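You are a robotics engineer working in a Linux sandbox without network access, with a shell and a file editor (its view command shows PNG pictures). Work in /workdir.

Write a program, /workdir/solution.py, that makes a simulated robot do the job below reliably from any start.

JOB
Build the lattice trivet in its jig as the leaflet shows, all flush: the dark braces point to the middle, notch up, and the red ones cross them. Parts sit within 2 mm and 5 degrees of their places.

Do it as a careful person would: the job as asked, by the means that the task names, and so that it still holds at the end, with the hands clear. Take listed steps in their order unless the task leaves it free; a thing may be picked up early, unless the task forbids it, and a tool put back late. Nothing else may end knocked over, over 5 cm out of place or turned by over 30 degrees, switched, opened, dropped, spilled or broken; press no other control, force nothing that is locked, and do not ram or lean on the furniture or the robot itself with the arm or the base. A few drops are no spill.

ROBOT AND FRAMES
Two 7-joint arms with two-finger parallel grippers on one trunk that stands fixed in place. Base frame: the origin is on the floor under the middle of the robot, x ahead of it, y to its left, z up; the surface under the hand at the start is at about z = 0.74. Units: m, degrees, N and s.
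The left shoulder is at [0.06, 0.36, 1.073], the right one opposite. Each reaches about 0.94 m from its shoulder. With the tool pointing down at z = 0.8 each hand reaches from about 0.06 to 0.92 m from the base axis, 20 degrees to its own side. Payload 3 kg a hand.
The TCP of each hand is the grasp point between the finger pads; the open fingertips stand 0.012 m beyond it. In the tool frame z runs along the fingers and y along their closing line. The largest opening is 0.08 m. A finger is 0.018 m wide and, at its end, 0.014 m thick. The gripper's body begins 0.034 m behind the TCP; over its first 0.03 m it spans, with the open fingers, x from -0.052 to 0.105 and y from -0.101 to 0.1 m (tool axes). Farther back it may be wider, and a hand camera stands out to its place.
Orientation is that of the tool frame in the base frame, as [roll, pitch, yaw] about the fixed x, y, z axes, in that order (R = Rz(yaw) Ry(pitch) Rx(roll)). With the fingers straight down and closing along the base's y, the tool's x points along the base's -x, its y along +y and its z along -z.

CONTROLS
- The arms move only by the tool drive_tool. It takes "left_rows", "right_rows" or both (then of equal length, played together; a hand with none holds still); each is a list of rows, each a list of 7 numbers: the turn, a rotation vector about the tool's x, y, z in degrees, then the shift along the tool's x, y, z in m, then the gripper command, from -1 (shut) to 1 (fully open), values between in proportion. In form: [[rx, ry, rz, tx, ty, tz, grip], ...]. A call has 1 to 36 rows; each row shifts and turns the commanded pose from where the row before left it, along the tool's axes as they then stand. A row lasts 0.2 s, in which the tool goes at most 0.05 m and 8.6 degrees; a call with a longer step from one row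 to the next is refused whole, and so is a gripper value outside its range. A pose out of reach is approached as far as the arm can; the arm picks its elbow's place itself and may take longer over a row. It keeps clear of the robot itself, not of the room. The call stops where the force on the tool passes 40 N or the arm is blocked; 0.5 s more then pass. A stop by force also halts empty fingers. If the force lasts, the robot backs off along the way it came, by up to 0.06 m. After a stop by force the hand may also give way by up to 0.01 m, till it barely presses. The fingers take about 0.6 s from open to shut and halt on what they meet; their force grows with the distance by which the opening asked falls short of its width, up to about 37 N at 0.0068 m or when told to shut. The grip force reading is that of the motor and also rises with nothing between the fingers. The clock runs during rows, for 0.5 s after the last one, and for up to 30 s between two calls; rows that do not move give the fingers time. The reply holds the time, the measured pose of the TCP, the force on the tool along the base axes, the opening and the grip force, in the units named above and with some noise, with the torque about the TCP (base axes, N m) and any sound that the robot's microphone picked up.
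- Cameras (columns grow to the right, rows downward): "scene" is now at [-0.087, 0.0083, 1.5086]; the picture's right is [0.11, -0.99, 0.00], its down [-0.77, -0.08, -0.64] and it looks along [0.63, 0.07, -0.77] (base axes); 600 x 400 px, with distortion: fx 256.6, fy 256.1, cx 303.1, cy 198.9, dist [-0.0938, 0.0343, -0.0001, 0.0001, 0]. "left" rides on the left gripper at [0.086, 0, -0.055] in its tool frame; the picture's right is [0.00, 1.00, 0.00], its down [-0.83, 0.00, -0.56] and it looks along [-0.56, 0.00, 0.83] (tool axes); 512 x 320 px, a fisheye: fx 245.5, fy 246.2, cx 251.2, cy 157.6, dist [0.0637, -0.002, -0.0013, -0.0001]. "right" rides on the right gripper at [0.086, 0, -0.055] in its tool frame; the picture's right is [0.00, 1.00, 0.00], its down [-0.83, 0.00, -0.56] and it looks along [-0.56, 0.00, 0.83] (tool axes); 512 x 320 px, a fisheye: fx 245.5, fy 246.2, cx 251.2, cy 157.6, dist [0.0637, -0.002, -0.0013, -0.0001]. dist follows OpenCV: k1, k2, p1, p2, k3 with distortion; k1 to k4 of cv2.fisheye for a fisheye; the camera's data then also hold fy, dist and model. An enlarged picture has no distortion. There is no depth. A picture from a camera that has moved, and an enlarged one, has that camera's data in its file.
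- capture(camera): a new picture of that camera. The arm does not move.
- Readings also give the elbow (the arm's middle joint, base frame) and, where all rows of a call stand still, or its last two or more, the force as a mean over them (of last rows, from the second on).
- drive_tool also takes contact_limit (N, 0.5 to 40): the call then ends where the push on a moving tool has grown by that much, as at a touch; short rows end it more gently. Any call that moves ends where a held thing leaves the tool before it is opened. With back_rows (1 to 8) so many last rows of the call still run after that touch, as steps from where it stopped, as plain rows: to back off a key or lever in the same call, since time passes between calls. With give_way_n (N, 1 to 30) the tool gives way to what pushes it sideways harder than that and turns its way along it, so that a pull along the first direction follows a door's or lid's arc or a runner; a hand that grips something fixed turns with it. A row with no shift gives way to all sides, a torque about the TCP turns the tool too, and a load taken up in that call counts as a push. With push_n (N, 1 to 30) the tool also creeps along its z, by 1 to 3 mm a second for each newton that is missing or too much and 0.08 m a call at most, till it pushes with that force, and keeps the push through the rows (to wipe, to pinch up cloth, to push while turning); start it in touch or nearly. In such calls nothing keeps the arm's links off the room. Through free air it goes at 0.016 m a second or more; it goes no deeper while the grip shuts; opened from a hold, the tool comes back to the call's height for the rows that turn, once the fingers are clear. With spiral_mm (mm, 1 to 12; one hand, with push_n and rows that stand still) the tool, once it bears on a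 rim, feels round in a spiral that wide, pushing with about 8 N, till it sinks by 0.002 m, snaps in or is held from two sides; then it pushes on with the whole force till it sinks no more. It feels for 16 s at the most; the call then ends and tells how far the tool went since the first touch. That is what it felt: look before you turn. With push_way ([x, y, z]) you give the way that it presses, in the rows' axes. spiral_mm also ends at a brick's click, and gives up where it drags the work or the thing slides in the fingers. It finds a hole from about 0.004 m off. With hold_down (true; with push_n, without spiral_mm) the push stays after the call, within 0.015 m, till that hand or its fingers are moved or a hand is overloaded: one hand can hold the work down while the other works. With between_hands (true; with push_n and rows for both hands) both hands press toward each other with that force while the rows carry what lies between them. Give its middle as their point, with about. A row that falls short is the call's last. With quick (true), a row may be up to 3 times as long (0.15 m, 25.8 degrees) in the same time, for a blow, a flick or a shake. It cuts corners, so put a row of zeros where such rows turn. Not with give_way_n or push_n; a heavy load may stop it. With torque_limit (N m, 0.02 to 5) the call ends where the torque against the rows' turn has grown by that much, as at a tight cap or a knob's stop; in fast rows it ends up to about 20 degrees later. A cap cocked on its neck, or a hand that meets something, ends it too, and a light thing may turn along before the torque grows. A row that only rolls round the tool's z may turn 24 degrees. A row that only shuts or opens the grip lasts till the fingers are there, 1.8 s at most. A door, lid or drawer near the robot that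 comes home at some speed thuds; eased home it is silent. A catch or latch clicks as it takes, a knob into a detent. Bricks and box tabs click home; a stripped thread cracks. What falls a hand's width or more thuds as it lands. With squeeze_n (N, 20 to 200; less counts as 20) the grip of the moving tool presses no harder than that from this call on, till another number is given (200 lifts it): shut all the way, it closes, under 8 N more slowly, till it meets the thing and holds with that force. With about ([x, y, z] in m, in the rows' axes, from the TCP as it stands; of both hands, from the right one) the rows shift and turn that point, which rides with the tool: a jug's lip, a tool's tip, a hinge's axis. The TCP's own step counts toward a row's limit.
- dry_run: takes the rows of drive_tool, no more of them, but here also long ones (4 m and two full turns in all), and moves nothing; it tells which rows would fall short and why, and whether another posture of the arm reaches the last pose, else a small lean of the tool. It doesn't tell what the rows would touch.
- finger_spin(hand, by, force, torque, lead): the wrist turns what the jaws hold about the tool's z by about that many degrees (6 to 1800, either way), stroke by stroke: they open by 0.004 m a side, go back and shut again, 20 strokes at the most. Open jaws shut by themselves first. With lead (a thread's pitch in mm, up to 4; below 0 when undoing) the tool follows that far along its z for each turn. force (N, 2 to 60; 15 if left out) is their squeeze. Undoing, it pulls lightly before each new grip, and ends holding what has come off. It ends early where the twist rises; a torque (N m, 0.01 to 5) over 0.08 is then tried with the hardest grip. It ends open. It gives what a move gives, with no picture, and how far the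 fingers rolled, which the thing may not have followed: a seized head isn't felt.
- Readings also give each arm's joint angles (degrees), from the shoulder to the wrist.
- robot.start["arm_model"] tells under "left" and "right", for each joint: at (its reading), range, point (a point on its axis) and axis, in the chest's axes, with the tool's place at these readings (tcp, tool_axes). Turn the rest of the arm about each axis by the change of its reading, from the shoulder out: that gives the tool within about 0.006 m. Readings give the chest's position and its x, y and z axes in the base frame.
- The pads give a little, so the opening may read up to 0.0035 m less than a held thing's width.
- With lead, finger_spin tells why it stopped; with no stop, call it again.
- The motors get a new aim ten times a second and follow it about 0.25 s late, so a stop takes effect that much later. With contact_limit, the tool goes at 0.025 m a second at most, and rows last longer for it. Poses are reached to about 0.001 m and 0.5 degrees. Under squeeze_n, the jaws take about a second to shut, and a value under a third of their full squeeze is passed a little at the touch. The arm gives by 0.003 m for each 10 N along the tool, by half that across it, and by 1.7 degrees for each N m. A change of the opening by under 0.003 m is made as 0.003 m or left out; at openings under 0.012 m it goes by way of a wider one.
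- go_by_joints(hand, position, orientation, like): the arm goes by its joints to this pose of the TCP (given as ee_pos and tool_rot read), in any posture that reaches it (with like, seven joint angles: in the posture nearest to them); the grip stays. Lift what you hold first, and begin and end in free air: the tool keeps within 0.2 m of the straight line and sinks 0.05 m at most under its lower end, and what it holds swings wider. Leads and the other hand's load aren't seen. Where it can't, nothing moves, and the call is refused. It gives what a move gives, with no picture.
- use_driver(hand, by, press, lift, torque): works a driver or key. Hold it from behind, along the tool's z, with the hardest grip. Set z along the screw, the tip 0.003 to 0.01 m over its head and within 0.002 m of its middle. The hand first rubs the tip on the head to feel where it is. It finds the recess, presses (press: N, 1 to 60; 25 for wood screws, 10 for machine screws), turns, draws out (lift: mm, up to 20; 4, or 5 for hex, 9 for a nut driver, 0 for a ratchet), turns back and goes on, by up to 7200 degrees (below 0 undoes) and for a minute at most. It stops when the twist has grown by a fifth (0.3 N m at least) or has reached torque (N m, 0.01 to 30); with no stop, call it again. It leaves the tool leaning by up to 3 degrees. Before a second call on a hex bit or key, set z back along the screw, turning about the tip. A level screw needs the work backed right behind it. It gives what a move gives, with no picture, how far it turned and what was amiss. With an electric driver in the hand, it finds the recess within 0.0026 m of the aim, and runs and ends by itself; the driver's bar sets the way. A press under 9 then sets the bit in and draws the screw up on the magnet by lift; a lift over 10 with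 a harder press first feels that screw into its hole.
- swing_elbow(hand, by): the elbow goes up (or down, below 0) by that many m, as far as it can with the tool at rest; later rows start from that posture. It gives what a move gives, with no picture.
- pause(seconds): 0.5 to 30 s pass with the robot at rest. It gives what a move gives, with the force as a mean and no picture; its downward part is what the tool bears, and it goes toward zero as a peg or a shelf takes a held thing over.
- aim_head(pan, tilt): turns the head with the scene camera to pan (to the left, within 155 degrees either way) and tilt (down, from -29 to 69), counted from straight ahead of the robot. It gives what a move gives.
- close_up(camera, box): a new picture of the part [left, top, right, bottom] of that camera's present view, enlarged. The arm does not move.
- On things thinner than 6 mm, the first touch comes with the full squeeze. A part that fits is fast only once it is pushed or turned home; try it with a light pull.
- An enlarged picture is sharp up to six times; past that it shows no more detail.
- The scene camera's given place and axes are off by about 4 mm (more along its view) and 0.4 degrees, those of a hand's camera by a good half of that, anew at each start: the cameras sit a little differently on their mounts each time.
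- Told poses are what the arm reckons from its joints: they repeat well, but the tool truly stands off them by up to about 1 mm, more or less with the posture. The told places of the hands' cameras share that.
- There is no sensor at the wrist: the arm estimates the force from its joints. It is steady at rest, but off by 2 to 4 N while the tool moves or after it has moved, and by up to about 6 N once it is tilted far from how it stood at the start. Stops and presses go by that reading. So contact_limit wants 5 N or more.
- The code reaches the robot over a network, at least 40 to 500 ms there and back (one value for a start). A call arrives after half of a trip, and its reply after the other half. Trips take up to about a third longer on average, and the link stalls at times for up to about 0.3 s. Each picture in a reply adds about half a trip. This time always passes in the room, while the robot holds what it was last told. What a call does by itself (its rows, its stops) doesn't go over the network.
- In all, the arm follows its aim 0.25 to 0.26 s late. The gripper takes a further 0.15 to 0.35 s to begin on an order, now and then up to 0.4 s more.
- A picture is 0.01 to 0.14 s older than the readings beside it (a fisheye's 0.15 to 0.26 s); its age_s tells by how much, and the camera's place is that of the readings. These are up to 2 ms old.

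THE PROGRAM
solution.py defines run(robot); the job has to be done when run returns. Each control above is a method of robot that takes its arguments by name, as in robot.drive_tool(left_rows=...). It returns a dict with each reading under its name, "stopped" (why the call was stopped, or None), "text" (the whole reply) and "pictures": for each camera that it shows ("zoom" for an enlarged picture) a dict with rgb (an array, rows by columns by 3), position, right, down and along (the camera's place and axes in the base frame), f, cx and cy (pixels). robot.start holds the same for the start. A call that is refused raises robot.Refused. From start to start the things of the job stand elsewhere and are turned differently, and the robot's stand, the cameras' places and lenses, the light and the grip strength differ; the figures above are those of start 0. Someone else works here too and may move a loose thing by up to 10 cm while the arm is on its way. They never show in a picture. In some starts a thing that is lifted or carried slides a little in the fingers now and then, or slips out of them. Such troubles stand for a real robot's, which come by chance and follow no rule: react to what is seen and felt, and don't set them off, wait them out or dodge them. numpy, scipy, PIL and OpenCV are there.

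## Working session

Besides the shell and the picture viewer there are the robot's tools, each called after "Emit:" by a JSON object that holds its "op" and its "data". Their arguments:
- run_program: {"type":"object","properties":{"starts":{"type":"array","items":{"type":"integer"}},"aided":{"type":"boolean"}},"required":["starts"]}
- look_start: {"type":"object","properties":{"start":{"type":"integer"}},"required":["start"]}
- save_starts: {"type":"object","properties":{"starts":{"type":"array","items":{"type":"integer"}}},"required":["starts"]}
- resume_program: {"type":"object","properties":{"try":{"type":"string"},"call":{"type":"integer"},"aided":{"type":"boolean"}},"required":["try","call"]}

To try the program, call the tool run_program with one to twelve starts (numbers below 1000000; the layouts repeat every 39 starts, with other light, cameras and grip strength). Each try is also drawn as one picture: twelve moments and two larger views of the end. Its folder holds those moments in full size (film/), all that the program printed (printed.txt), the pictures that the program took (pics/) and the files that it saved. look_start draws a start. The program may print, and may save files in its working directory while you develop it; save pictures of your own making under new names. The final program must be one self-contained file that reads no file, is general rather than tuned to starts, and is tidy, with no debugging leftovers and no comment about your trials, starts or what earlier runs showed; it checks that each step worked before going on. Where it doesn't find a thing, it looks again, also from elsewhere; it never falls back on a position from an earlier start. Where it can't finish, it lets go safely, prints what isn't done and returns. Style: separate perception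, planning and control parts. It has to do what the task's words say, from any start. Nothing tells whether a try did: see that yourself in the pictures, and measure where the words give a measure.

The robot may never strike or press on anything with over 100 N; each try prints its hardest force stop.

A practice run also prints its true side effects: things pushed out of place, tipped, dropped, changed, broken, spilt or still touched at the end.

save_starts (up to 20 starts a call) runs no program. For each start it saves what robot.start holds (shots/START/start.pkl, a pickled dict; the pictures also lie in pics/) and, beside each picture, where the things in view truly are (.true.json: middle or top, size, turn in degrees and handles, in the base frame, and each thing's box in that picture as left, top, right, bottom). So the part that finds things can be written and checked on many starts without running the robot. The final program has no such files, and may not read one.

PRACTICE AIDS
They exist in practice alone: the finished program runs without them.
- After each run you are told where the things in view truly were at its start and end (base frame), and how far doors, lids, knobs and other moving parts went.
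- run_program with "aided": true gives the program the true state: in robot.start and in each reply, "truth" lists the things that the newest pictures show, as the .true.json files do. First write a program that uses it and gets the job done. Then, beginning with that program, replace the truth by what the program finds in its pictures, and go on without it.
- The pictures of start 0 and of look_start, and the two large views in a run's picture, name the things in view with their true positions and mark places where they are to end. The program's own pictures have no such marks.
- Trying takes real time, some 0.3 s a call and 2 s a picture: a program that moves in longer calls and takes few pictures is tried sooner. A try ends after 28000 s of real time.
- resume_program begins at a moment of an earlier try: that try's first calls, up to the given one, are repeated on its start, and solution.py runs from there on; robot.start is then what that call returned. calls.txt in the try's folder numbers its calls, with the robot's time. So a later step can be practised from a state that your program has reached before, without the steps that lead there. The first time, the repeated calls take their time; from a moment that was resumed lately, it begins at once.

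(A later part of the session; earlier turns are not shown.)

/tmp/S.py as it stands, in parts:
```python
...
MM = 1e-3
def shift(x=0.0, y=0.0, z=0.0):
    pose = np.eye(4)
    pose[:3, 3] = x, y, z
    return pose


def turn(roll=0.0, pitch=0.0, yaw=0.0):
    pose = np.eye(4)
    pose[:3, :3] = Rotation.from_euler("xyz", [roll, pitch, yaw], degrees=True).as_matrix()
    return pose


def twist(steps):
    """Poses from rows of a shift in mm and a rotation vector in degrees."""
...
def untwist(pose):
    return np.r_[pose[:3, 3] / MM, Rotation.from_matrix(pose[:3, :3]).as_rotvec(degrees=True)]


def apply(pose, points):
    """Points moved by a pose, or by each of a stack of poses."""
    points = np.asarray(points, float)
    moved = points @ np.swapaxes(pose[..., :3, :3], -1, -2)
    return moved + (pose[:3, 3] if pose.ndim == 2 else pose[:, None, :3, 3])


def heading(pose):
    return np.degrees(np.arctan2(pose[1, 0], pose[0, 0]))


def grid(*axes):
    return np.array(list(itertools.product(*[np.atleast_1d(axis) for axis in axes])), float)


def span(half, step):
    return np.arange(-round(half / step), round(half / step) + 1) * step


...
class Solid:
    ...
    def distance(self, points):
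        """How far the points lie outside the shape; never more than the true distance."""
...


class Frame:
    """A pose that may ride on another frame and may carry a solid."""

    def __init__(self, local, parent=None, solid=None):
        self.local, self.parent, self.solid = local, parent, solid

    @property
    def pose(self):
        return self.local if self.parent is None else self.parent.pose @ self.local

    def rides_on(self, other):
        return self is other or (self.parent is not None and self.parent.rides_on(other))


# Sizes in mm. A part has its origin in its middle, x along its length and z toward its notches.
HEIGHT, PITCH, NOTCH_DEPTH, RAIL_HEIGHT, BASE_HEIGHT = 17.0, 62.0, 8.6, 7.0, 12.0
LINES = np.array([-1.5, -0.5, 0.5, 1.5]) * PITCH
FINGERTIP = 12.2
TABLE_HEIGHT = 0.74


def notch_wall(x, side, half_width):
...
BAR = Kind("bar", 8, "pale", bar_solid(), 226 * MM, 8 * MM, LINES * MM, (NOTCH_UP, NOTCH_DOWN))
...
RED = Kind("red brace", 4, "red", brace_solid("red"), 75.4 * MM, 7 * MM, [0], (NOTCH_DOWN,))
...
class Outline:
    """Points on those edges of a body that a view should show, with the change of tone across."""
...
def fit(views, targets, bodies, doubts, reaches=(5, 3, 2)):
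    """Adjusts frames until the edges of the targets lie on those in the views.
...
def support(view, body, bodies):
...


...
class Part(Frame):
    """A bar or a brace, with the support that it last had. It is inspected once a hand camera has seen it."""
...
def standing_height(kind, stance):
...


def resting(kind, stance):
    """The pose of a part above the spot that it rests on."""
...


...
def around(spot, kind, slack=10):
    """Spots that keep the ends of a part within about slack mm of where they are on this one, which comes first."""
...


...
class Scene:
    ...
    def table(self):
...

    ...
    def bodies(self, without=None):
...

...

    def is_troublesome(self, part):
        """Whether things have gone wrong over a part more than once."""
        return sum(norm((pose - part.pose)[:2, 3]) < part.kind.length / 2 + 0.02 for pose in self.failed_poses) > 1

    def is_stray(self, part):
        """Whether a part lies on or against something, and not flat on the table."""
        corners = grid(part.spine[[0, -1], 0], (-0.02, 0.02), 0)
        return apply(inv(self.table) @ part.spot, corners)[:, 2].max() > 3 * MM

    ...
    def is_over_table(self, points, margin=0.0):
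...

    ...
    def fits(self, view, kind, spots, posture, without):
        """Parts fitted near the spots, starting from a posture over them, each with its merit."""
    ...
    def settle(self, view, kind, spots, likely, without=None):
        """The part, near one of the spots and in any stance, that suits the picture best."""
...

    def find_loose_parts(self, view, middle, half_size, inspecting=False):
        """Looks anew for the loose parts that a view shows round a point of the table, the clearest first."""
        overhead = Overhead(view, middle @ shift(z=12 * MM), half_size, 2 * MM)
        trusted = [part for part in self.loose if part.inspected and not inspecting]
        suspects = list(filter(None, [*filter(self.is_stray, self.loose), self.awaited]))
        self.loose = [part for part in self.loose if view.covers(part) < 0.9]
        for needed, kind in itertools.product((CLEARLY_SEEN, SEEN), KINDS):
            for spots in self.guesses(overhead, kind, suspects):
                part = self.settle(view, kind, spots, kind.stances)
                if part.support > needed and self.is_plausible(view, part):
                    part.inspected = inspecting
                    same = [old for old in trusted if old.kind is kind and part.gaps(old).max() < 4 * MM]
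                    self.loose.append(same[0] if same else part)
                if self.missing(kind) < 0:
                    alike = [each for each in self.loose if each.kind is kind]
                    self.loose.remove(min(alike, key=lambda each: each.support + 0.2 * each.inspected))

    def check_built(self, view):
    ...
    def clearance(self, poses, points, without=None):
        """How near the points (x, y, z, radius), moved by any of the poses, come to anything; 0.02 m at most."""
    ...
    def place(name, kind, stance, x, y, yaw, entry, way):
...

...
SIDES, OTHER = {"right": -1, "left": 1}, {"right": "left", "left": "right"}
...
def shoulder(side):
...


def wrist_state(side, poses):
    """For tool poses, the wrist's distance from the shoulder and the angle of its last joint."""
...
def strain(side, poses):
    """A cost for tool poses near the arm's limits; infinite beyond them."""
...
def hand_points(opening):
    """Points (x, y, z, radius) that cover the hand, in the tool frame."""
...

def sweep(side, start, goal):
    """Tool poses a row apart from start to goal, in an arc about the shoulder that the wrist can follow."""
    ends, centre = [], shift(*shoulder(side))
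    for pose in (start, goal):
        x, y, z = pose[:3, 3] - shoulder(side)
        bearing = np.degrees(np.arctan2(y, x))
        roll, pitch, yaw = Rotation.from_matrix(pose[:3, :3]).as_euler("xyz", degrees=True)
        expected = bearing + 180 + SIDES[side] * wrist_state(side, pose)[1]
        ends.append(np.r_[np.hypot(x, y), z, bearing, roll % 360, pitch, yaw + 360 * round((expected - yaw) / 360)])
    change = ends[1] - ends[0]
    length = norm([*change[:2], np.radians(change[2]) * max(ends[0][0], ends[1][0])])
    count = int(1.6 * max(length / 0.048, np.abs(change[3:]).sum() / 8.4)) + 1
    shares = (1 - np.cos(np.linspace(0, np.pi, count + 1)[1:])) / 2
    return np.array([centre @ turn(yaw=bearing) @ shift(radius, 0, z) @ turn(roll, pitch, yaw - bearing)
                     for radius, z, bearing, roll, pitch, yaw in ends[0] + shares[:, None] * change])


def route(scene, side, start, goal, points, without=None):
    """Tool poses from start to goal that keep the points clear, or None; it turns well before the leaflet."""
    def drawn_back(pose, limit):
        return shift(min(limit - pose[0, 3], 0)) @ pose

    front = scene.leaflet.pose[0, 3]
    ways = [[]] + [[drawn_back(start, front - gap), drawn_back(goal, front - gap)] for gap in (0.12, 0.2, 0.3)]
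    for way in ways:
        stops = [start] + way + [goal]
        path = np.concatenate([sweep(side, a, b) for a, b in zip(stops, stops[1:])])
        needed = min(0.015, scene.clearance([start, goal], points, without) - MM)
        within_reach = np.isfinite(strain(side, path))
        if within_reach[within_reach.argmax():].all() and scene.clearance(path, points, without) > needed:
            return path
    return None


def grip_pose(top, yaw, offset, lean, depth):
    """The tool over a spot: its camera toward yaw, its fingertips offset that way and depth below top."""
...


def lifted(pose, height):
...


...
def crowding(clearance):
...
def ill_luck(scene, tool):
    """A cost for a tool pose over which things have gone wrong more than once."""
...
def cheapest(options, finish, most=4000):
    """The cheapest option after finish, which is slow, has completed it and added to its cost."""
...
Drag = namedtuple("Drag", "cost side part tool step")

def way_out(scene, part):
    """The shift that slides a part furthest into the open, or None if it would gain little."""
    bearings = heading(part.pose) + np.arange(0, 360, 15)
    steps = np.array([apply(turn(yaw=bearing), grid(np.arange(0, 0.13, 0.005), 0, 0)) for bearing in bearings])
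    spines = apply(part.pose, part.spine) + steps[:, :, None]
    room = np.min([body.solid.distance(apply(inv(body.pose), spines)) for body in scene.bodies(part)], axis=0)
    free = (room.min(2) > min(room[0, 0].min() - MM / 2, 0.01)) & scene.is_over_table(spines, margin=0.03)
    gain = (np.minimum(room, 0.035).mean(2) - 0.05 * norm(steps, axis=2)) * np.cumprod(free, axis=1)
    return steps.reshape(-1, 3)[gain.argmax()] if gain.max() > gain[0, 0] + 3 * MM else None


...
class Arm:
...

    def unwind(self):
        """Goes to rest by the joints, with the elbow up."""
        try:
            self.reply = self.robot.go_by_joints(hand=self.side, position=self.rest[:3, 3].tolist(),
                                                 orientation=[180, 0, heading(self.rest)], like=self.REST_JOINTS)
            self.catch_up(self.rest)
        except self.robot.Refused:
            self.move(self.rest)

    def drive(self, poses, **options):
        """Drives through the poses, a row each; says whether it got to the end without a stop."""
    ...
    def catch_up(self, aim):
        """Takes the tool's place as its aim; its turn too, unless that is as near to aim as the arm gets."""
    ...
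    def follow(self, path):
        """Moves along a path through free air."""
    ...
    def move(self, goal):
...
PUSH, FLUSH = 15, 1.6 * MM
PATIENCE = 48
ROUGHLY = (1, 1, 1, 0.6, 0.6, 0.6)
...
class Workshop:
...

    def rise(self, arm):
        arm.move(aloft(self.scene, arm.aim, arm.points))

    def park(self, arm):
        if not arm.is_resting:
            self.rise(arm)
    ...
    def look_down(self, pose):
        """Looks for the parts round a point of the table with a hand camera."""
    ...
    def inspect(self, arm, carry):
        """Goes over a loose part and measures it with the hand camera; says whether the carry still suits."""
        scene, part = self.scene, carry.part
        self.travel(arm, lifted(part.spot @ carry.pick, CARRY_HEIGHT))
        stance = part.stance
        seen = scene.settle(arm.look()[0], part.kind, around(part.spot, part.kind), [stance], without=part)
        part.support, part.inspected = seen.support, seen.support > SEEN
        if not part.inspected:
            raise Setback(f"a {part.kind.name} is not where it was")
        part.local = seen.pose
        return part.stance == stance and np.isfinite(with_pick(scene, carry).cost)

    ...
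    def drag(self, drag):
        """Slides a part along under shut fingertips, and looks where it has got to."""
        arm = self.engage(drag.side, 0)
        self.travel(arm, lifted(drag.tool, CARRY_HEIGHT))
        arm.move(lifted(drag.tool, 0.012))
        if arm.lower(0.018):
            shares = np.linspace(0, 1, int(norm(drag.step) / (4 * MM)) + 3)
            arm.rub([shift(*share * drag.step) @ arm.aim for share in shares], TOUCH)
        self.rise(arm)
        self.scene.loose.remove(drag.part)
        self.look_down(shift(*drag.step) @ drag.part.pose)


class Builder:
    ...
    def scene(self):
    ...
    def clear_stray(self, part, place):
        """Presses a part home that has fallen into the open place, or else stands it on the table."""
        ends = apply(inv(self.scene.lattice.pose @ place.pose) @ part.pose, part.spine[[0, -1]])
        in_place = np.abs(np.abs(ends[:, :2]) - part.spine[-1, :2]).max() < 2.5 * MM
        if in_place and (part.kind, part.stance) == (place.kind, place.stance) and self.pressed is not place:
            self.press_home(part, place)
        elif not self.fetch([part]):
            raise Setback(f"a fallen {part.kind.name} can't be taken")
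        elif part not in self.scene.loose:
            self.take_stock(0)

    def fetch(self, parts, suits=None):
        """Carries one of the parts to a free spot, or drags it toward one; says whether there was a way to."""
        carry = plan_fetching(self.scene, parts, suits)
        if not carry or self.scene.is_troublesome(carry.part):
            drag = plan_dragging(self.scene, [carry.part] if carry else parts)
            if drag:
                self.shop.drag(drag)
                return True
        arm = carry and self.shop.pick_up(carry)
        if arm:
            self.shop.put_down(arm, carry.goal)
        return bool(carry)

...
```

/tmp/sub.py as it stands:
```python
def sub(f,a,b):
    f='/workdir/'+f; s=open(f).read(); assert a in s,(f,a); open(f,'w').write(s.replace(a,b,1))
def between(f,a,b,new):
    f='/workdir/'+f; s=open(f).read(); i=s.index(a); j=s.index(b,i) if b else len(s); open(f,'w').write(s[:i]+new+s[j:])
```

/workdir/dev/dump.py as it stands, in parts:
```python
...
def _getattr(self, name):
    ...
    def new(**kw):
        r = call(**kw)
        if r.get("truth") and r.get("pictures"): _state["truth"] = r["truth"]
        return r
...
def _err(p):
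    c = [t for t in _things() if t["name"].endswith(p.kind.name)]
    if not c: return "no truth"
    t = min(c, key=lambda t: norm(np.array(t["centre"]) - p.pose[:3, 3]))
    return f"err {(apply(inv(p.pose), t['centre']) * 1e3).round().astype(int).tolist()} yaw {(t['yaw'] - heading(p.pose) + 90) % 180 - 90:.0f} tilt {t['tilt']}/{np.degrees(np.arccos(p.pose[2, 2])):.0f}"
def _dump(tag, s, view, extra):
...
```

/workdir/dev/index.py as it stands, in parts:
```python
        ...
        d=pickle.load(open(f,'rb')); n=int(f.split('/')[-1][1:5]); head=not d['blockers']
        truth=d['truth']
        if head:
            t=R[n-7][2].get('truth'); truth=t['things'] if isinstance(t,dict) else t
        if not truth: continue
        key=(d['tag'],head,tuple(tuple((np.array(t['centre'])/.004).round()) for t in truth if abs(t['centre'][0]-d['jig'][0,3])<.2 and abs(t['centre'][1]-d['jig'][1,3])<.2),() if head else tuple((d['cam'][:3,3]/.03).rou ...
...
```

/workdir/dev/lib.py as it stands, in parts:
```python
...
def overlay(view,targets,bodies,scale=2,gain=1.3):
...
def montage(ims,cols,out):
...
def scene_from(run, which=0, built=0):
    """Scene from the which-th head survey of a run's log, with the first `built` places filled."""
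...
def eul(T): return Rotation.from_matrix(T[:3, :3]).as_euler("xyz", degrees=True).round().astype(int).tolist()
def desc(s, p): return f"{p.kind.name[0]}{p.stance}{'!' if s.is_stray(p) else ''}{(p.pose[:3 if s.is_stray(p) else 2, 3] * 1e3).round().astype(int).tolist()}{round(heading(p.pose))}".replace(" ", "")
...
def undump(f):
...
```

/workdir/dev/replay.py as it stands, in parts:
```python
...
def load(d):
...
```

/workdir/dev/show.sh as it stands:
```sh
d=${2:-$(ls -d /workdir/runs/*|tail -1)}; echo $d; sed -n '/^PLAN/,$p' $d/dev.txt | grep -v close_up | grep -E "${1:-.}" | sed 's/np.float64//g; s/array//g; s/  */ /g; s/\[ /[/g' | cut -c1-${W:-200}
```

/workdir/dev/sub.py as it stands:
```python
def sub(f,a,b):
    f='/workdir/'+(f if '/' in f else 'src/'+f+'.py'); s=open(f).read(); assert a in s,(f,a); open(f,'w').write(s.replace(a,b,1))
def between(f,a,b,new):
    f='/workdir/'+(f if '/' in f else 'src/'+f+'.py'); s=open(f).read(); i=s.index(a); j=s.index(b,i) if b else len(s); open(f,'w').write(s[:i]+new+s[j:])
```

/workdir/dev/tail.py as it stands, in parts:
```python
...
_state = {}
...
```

```bash
cd /workdir && python3 - <<'E'
exec(open('/workdir/dev/sub.py').read())
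between('dev/index.py',"        truth=d['truth']","        if not truth","        truth=R[n-1][2].get('truth')\n")
sub('dev/dump.py','if r.get("truth") and r.get("pictures"): _state["truth"] = r["truth"]','if r.get("pictures"): _state["truth"] = r.get("truth")')
sub('dev/dump.py','np.arccos(p.pose[2, 2])','np.arccos(np.clip(p.pose[2, 2], -1, 1))')
# sweep with direct tilt
between('d_planning','def sweep(','def route(','''def sweep(side, start, goal):
    """Tool poses a row apart from start to goal, in an arc about the shoulder that the wrist can follow.

    The tool tilts the shortest way while it spins; swinging its tilt round would turn the wrist over.
    """
    ends = []
    for pose in (start, goal):
        x, y, z = pose[:3, 3] - shoulder(side)
        bearing = np.degrees(np.arctan2(y, x))
        tilt = np.degrees(np.cross(pose[:3, 2], (0, 0, 1)) / np.sinc(np.arccos(min(-pose[2, 2], 1)) / np.pi))
        spin = heading(twist([0, 0, 0, *-tilt]) @ pose)
        expected = bearing + 180 + SIDES[side] * wrist_state(side, pose)[1]
        ends.append(np.r_[np.hypot(x, y), z, bearing, tilt[:2], spin + 360 * round((expected - spin) / 360)])
    change = ends[1] - ends[0]
    length = norm([*change[:2], np.radians(change[2]) * max(ends[0][0], ends[1][0])])
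    count = int(1.6 * max(length / 0.048, np.abs(change[3:]).sum() / 8.4)) + 1
    shares = (1 - np.cos(np.linspace(0, np.pi, count + 1)[1:])) / 2
    return np.array([shift(*shoulder(side) + apply(turn(yaw=bearing), (radius, 0, z)))
                     @ twist((0, 0, 0, *tilt, 0)) @ turn(180, 0, spin)
                     for radius, z, bearing, *tilt, spin in ends[0] + shares[:, None] * change])


''')
between('d_planning','def way_out(',None,'''def is_handy(scene, part, step):
    """Whether a part, shifted by step, can be gripped squarely and with room to spare."""
    kind, top = part.kind, standing_height(part.kind, part.stance)
    points = hand_points(standing_height(kind, part.stance + 90) + 0.024)
    tools = [shift(*step) @ part.spot @ grip_pose(top, end, offset, lean, top / 2)
             for end, offset, lean in grid((0, 180), span(kind.length / 4, kind.length / 4), (0, -24))]
    return any(min(strain(side, tool) for side in SIDES) < 2 and scene.clearance(tool, points, part) > 2.5 * MM
               for tool in tools)


def ways_out(scene, part):
    """For each direction that has one, the shortest free slide that leaves a part handy."""
    for bearing in heading(part.pose) + np.arange(0, 360, 30):
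        steps = apply(turn(yaw=bearing), grid(np.arange(0, 0.3, 0.005), 0, 0))
        spines = apply(part.pose, part.spine) + steps[:, None]
        room = np.min([body.solid.distance(apply(inv(body.pose), spines)) for body in scene.bodies(part)], axis=(0, 2))
        free = np.cumprod((room > min(room[0] - MM, 0.01)) & scene.is_over_table(spines, margin=0.03)) > 0
        yield from itertools.islice((step for step in steps[free][6::4] if is_handy(scene, part, step)), 1)


def plan_dragging(scene, parts):
    """The best way to slide one of the parts into the open with shut fingertips on its top, or None."""
    def finish(drag):
        way = np.array([shift(*share * drag.step) @ drag.tool for share in np.linspace(0, 1, 9)])
        cost = strain(drag.side, way).max() + crowding(scene.clearance(way, hand_points(0), drag.part))
        return drag._replace(cost=drag.cost + cost + ill_luck(scene, drag.tool))

    options = []
    for part in parts:
        top = standing_height(part.kind, part.stance)
        steps = list(ways_out(scene, part)) if part.inspected and not is_handy(scene, part, (0, 0, 0)) else []
        for step, (yaw, lean, aside) in itertools.product(steps, grid(range(0, 360, 30), span(36, 12), span(12, 6))):
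            tool = part.spot @ grip_pose(top, yaw, -9 * MM * np.sign(lean), lean, 0) @ shift(y=aside * MM)
            cost = 20 * norm(step) + (lean / 20) ** 2 + (aside / 12) ** 2
            options += [Drag(cost + strain(side, tool), side, part, tool, step) for side in SIDES]
    return cheapest(options, finish)
''')
between('c_finding','    def is_troublesome(','    def is_stray(','')
sub('c_finding','''                    self.loose.remove(min(alike, key=lambda each: each.support + 0.2 * each.inspected))
''','''                    self.loose.remove(min(alike, key=self.credit))
''')
sub('c_finding','''    def find_loose_parts(self''','''    def credit(self, part):
        """How far to believe in a part; the edges of the lattice easily mimic a stray one."""
        return part.support + 0.2 * part.inspected - 0.4 * self.is_stray(part)

    def find_loose_parts(self''')
sub('f_builder','''        if not carry or self.scene.is_troublesome(carry.part):
            drag = plan_dragging(self.scene, [carry.part] if carry else parts)
            if drag:
                self.shop.drag(drag)
                return True
''','''        drag = plan_dragging(self.scene, parts) if not carry or carry.cost > AWKWARD else None
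        if drag and (not carry or drag.cost < carry.cost):
            self.shop.drag(drag)
            return True
''')
sub('f_builder','PATIENCE = 48','PATIENCE, AWKWARD = 48, 8.5')
sub('f_builder','''        self.scene.loose.remove(drag.part)
        self.look_down(''','''        self.scene.loose.remove(drag.part)
        self.scene.failed_poses.append(drag.tool)
        self.look_down(''')
sub('f_builder','''        ends = apply(inv(self.scene.lattice.pose @ place.pose) @ part.pose''','''        if not part.inspected:
            part.inspected = True
            return self.shop.look_down(part.pose)
        ends = apply(inv(self.scene.lattice.pose @ place.pose) @ part.pose''')
sub('e_control','''    def unwind(self):
        """Goes to rest by the joints, with the elbow up."""
        try:
            self.reply = self.robot.go_by_joints(hand=self.side, position=self.rest[:3, 3].tolist(),
                                                 orientation=[180, 0, heading(self.rest)], like=self.REST_JOINTS)
            self.catch_up(self.rest)
        except self.robot.Refused:
            self.move(self.rest)
''','''    @property
    def is_turned_over(self):
        """Whether the wrist stands the wrong way round, where it can hardly move."""
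        return abs(self.reply[f"{self.side}_joint angles"][4]) > 125

    def unwind(self, height=0.0):
        """Goes to rest, or to a height over it, by the joints; the elbow ends up and the wrist straight."""
        goal = lifted(self.rest, height)
        try:
            self.reply = self.robot.go_by_joints(hand=self.side, position=goal[:3, 3].tolist(),
                                                 orientation=[180, 0, heading(goal)], like=self.REST_JOINTS)
            self.catch_up(goal)
        except self.robot.Refused:
            self.move(goal)
''')
sub('f_builder','''    def rise(self, arm):
''','''    def rise(self, arm):
        if arm.is_turned_over:
            arm.drive(sweep(arm.side, arm.aim, lifted(arm.aim, 0.25)))
            arm.unwind(0.15)
''')
E
python3 dev/index.py 023; cat > /tmp/t.py <<'E'
import sys; sys.path.insert(0,'/workdir/dev')
from lib import *
rng=np.random.default_rng(0); worst=0; big=0
for i in range(300):
    a,b=[shift(.5+rng.normal()*.1,rng.normal()*.2,.85)@turn(180+rng.normal()*20*(i%3>0),rng.normal()*20*(i%3>0),rng.uniform(0,360)) for _ in 'ab']
    p=sweep('right',a,b); worst=max(worst,np.abs(p[-1]-b).max()); ch=[a,*p]
    st=np.array([untwist(inv(x)@y) for x,y in zip(ch,ch[1:])]); big=np.maximum(big,[norm(st[:,:3],axis=1).max(),norm(st[:,3:],axis=1).max()])
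print(worst,big)
s=scene_from('/workdir/runs/022_start41',6,7)
b=[p for p in s.loose if p.kind is BAR]
def show():
    b[0].inspected=True
    t=time.time(); d=plan_dragging(s,b); print(desc(s,b[0]),d and (round(d.cost,1),d.side,d.step,eul(d.tool),d.tool[:3,3]),round(time.time()-t,1))
show()
b[0].local=s.table@shift(.135,0)@turn(yaw=90)@resting(BAR,90); show()
b[0].local=s.jig.pose@shift(.113,0,.007)@turn(yaw=90)@resting(BAR,90); show()
for run,n in (('023_start79',7),('023_start81',7)):
    f=sorted(glob.glob(f'/workdir/runs/{run}/s*survey.pkl'))[-1]; d,s,v=undump(f); b=[p for p in s.loose if p.kind is BAR]; show()
E
python3 /tmp/t.py
```

```text
246 101 31
1.1657341758564144e-15 [45.433  8.24 ]
b0[611,180]0 (np.float64(0.7), 'left', array([0.015, 0.026, 0.   ]), [180, 0, 90], array([0.611, 0.18 , 0.769])) 0.8
b90[760,34]90 (np.float64(2.2), 'right', array([-0.  , -0.09,  0.  ]), [180, 12, 180], array([0.766, 0.034, 0.762])) 1.2
b90![738,34,763]90 (np.float64(3.9), 'right', array([ 0.045, -0.078,  0.   ]), [180, 24, 180], array([0.742, 0.034, 0.782])) 5.9
b270[821,-10]90 (np.float64(5.0), 'right', array([-0.001, -0.15 ,  0.   ]), [180, -24, 0], array([ 0.825, -0.01 ,  0.763])) 0.8
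b90[769,-13]-89 (np.float64(2.2), 'left', array([-0.001,  0.09 ,  0.   ]), [180, 12, -179], array([ 0.776, -0.012,  0.762])) 1.0
```

```bash
cd /workdir && python3 - <<'E'
exec(open('/workdir/dev/sub.py').read())
between('d_planning','        room = np.min([body.solid.distance(apply(inv(body.pose), spines)) for body in scene.bodies(part)], axis=(0, 2))','def plan_dragging','''        room = np.array([body.solid.distance(apply(inv(body.pose), spines)).min(1) for body in scene.bodies(part)])
        free = (room > np.minimum(room[:, :1] - MM, 0.012)).all(0) & scene.is_over_table(spines, margin=0.03)
        steps = steps[np.cumprod(free) > 0][6::4]
        yield from itertools.islice((step for step in steps if is_handy(scene, part, step)), 1)


''')
E
python3 /tmp/t.py | tail -3; python3 dev/evalstray.py hand; cut -c1-150 /tmp/ev.txt | head -40
```

```text
b90![738,34,763]90 (np.float64(5.1), 'right', array([-0.  , -0.07,  0.  ]), [180, 24, 180], array([0.742, 0.034, 0.782])) 4.2
b270[821,-10]90 (np.float64(5.0), 'right', array([-0.001, -0.15 ,  0.   ]), [180, -24, 0], array([ 0.825, -0.01 ,  0.763])) 0.8
b90[769,-13]-89 (np.float64(2.2), 'left', array([-0.001,  0.09 ,  0.   ]), [180, 12, -179], array([ 0.776, -0.012,  0.762])) 1.0
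145 views 87 strays Counter({'off': 10, 'lost': 4, 'missed': 4, 'phantom': 2}) mean time 6.4
023/40/s0470_inspect ('lost',)
023/42/s0116 ('missed', 'dark brace', [0.727, -0.255, 0.748], -78.0, 0)
023/42/s0189 ('missed', 'dark brace', [0.687, -0.257, 0.748], -89.0, 0)
023/42/s0456 ('phantom', 'b180![618,-149,747]-1', (1.0))
023/42/s0456 ('missed', 'lattice bar', [0.532, -0.013, 0.764], 90.0, 2)
023/44/s0504 ('off', 'd90![808,-10,774]25', (0.77), [-2.0, -3.0, 1.0], -8)
023/79/s0065 ('off', 'b0[663,179]-2', (0.67), [1.0, 14.0, 0.0], 180)
023/79/s0072_inspect ('lost',)
023/79/s0373 ('off', 'b180[796,292]-1', (0.97), [5.0, -1.0, -1.0], 0)
023/82/s0830_inspect ('off', 'r180![620,-29,766]-45', (0.58), [-7.0, 1.0, -5.0], 29)
023/82/s0832_inspect ('off', 'r180![613,-26,765]-41', (0.77), [0.0, 2.0, -5.0], -7)
023/82/s0834_inspect ('lost',)
023/83/s0039_inspect ('lost',)
023/83/s0569 ('off', 'b180![727,38,778]0', (0.99), [-2.0, -0.0, 9.0], 0)
023/83/s0583 ('off', 'b180![728,38,778]0', (0.96), [-3.0, 0.0, 9.0], 0)
023/83/s1186 ('off', 'b180![728,42,778]0', (0.97), [-3.0, -1.0, 9.0], 0)
023/83/s1351 ('phantom', 'b180![705,42,778]0', (0.89))
023/83/s1411_inspect ('off', 'b180![704,42,770]0', (0.81), [-10.0, 8.0, 10.0], -179)
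023/83/s1458 ('off', 'b180![725,39,778]0', (0.97), [-0.0, -2.0, 9.0], 0)
023/83/s1458 ('missed', 'lattice bar', [0.735, 0.25, 0.749], 0.0, 180)
```

```bash
cd /workdir && cat > dev/one.py <<'E'
import sys; sys.path.insert(0,'/workdir/dev')
from lib import *
T={i[0]:i for i in pickle.load(open('/workdir/dev/strays.pkl','rb'))}
ims=[]
for a in sys.argv[1:]:
    r,st,n=a.split('/'); f=glob.glob(f'/workdir/runs/{r}_start{st}/{n}*.pkl')[0]; d,s,v=undump(f); truth=T[f][3] if f in T else []
    if d['tag']=='inspect':
        p=s.loose[d['index']]; print(a,'was',desc(s,p),eul(p.spot)); found=[s.settle(v,p.kind,around(p.spot,p.kind),[p.stance],without=p)]; s.loose.remove(p); s.loose+=found
    else:
        s.find_loose_parts(v,*d['args']); found=s.loose
    print(a,[(desc(s,p),eul(p.spot),round(float(p.support),2)) for p in found if s.is_stray(p)],[(t['name'],t['centre'],t['yaw'],t['tilt']) for t in truth if t['centre'][2]>.762])
    im=overlay(v,found,s.bodies(),1)
    ims.append(cv2.resize(im,None,fx=460/im.shape[0],fy=460/im.shape[0],interpolation=cv2.INTER_AREA))
montage(ims,3,'/tmp/m.png')
E
python3 dev/one.py 023/42/s0456 023/82/s0830 023/82/s0834 023/83/s0569 023/83/s1351 023/83/s1411
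```

```text
023/42/s0456 [('b180![618,-149,747]-1', [-34, 1, -1], 1.0)] [('lattice bar', [0.532, -0.013, 0.764], 90.0, 2)]
023/82/s0830 was r180![614,-27,771]-47 [0, 11, -47]
023/82/s0830 [('r180![620,-29,766]-45', [42, 9, -45], 0.58)] [('red brace', [0.613, -0.027, 0.77], -45.0, 167)]
023/82/s0834 was r180![613,-26,765]-41 [-3, 6, -41]
023/82/s0834 [('r90![612,-34,764]-46', [42, 5, -46], 0.48)] [('red brace', [0.613, -0.027, 0.77], -45.0, 167)]
023/83/s0569 [('b180![727,38,778]0', [0, 0, 0], 0.99)] [('lattice bar', [0.725, 0.038, 0.769], 0.0, 180)]
023/83/s1351 [('b180![705,42,778]0', [0, 0, 0], 0.89)] [('lattice bar', [0.725, 0.042, 0.769], 0.0, 180)]
023/83/s1411 was b180![705,41,782]0 [0, 4, 0]
023/83/s1411 [('b180![704,42,770]0', [1, 1, 0], 0.81)] [('lattice bar', [0.725, 0.042, 0.769], 0.0, 180)]
```

View /tmp/m.png

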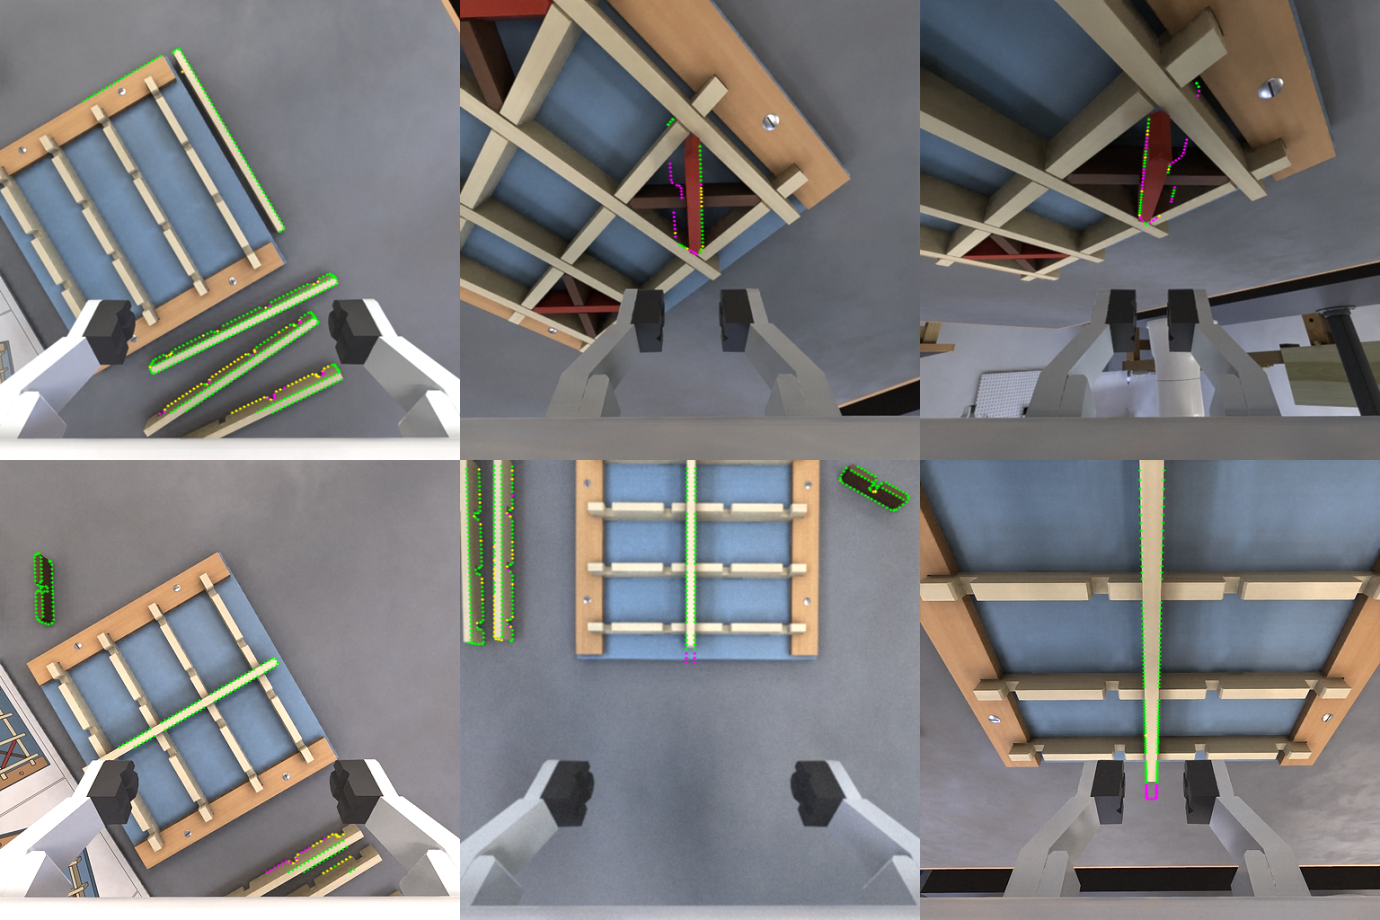

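```bash
cd /workdir && cat > /tmp/t2.py <<'E'
import sys; sys.path.insert(0,'/workdir/dev')
from lib import *
for n in ('s0830_inspect','s0834_inspect'):
    d,s,v=undump(f'/workdir/runs/023_start82/{n}.pkl'); p=s.loose.pop(d['index'])
    for pitch in (13,-13):
        foot=Frame(shift(.613,-.027,.770)@turn(yaw=-45)@turn(pitch=pitch)); q=Part(RED,turn(roll=180),foot); B=s.bodies()+[q]
        a=support(v,q,B); fit([v],[q],B,{foot:(2,2,4,15,3,2)},reaches=(8,6,2)); print(n,pitch,round(a,2),round(support(v,q,B),2),desc(s,q),eul(q.spot),len(Outline(v,q,B).points))
    print([(round(m,2),desc(s,q),eul(q.spot)) for m,q in s.fits(v,RED,around(p.spot,RED),resting(RED,180),None)])
E
python3 /tmp/t2.py;  W=150 bash dev/show.sh 'PLAN|SURVEY|TRUTH|SETTLE' runs/023_start82 | tail -22 | head -16
```

```text
s0830_inspect 13 0.52 0.63 r180![614,-28,773]-46 [5, 9, -46] 55
s0830_inspect -13 0.49 0.72 r180![614,-28,773]-46 [0, -16, -46] 95
[(np.float64(0.6), 'r180![620,-34,769]-45', [1, 11, -45]), (np.float64(0.67), 'r180![627,-42,780]-46', [-2, 16, -46])]
s0834_inspect 13 0.25 0.13 r90![615,-28,773]-45 [35, 13, -45] 86
s0834_inspect -13 0.47 0.6 r180![614,-28,770]-45 [-1, -13, -45] 94
[(np.float64(0.46), 'r180![619,-33,764]-46', [-3, 5, -46]), (np.float64(0.45), 'r180![620,-34,764]-46', [-1, 7, -46])]
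SURVEY head leaflet [165.62 17.15 2.58] jig 0.95 missing [0, 0, 0] r180![614,-27,771][0,11,-47]
 TRUTH r180![614,-27,771][0,11,-47] 0.82 err [0, 1, 1] yaw 2 tilt 167/169
PLAN red brace 4 rF 1.24 r180![614,-27,771][0,11,-47] pick [-180, -1, -47] put [487.6 -18.29] [180, -12, -120] 23
 SETTLE [6.56 8.75 -1.63 40.93 -1.09 3.12] 180 0.58
 TRUTH inspect r180![620,-29,766][42,9,-45] 0.58 err [-7, 1, -5] yaw -0 tilt 167/138
PLAN red brace 4 rF 9.22 r180![620,-29,766][42,9,-45] pick [-155, -32, -62] put [487.6 -18.29] [180, -44, 120] 13
 SETTLE [-6.31 -9.52 2.63 -44.97 -2.04 4.93] 180 0.77
 TRUTH inspect r180![613,-26,765][-3,6,-41] 0.77 err [0, 2, -5] yaw -4 tilt 167/174
PLAN red brace 4 rF 4.02 r180![613,-26,765][-3,6,-41] pick [177, 28, -42] put [487.6 -18.29] [-180, 22, -120] 13
 SETTLE [4.86 -5.13 5.46 44.97 -2.09 -5.04] 90 0.48
 TRUTH inspect r90![612,-34,764][42,5,-46] 0.48 err [-5, 0, -8] yaw 1 tilt 167/131
SURVEY head leaflet [165.58 17.17 2.57] jig 0.93 missing [0, 0, 0] r180![617,-29,769][0,0,-38]
 TRUTH r180![617,-29,769][0,0,-38] 0.94 err [-4, 1, -1] yaw -7 tilt 167/180
SURVEY head leaflet [165.58 17.17 2.57] jig 0.92 missing [0, 0, 0] r180![614,-27,770][0,13,-47]
 TRUTH r180![614,-27,770][0,13,-47] 0.86 err [-1, 1, 0] yaw 2 tilt 167/167
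PLAN red brace 4 rF 1.4 r180![614,-27,770][0,13,-47] pick [180, 1, -47] put [487.6 -18.29] [180, -12, -120] 17
```

```bash
cd /workdir && ls && wc -l src/*.py && ls dev && ls runs 2>/dev/null | tail -5
```

```text
data
dev
pics
runs
shots
solution.py
solution_final_021.py
src
src_019
src_021
start0
  171 src/a_geometry.py
  202 src/b_vision.py
  384 src/c_finding.py
  415 src/d_planning.py
  196 src/e_control.py
  522 src/f_builder.py
 1890 total
aims.py
collect.py
drops.py
dump.py
eng0.py
evalstray.py
explore_base.py
hooks.py
index.py
layout1.pkl
layout11.pkl
layout12.pkl
layout13.pkl
layout18.pkl
layout19.pkl
layout2.pkl
layout3.pkl
layout5.pkl
layout6.pkl
layout7.pkl
layout8.pkl
lib.py
looks.py
make.py
meas.py
mont.py
one.py
pics.py
plansim.py
replay.py
s.sh
show.sh
strays.pkl
sub.py
sum.py
tail.py
ts.py
wrist.py
023_start79
023_start80
023_start81
023_start82
023_start83
```

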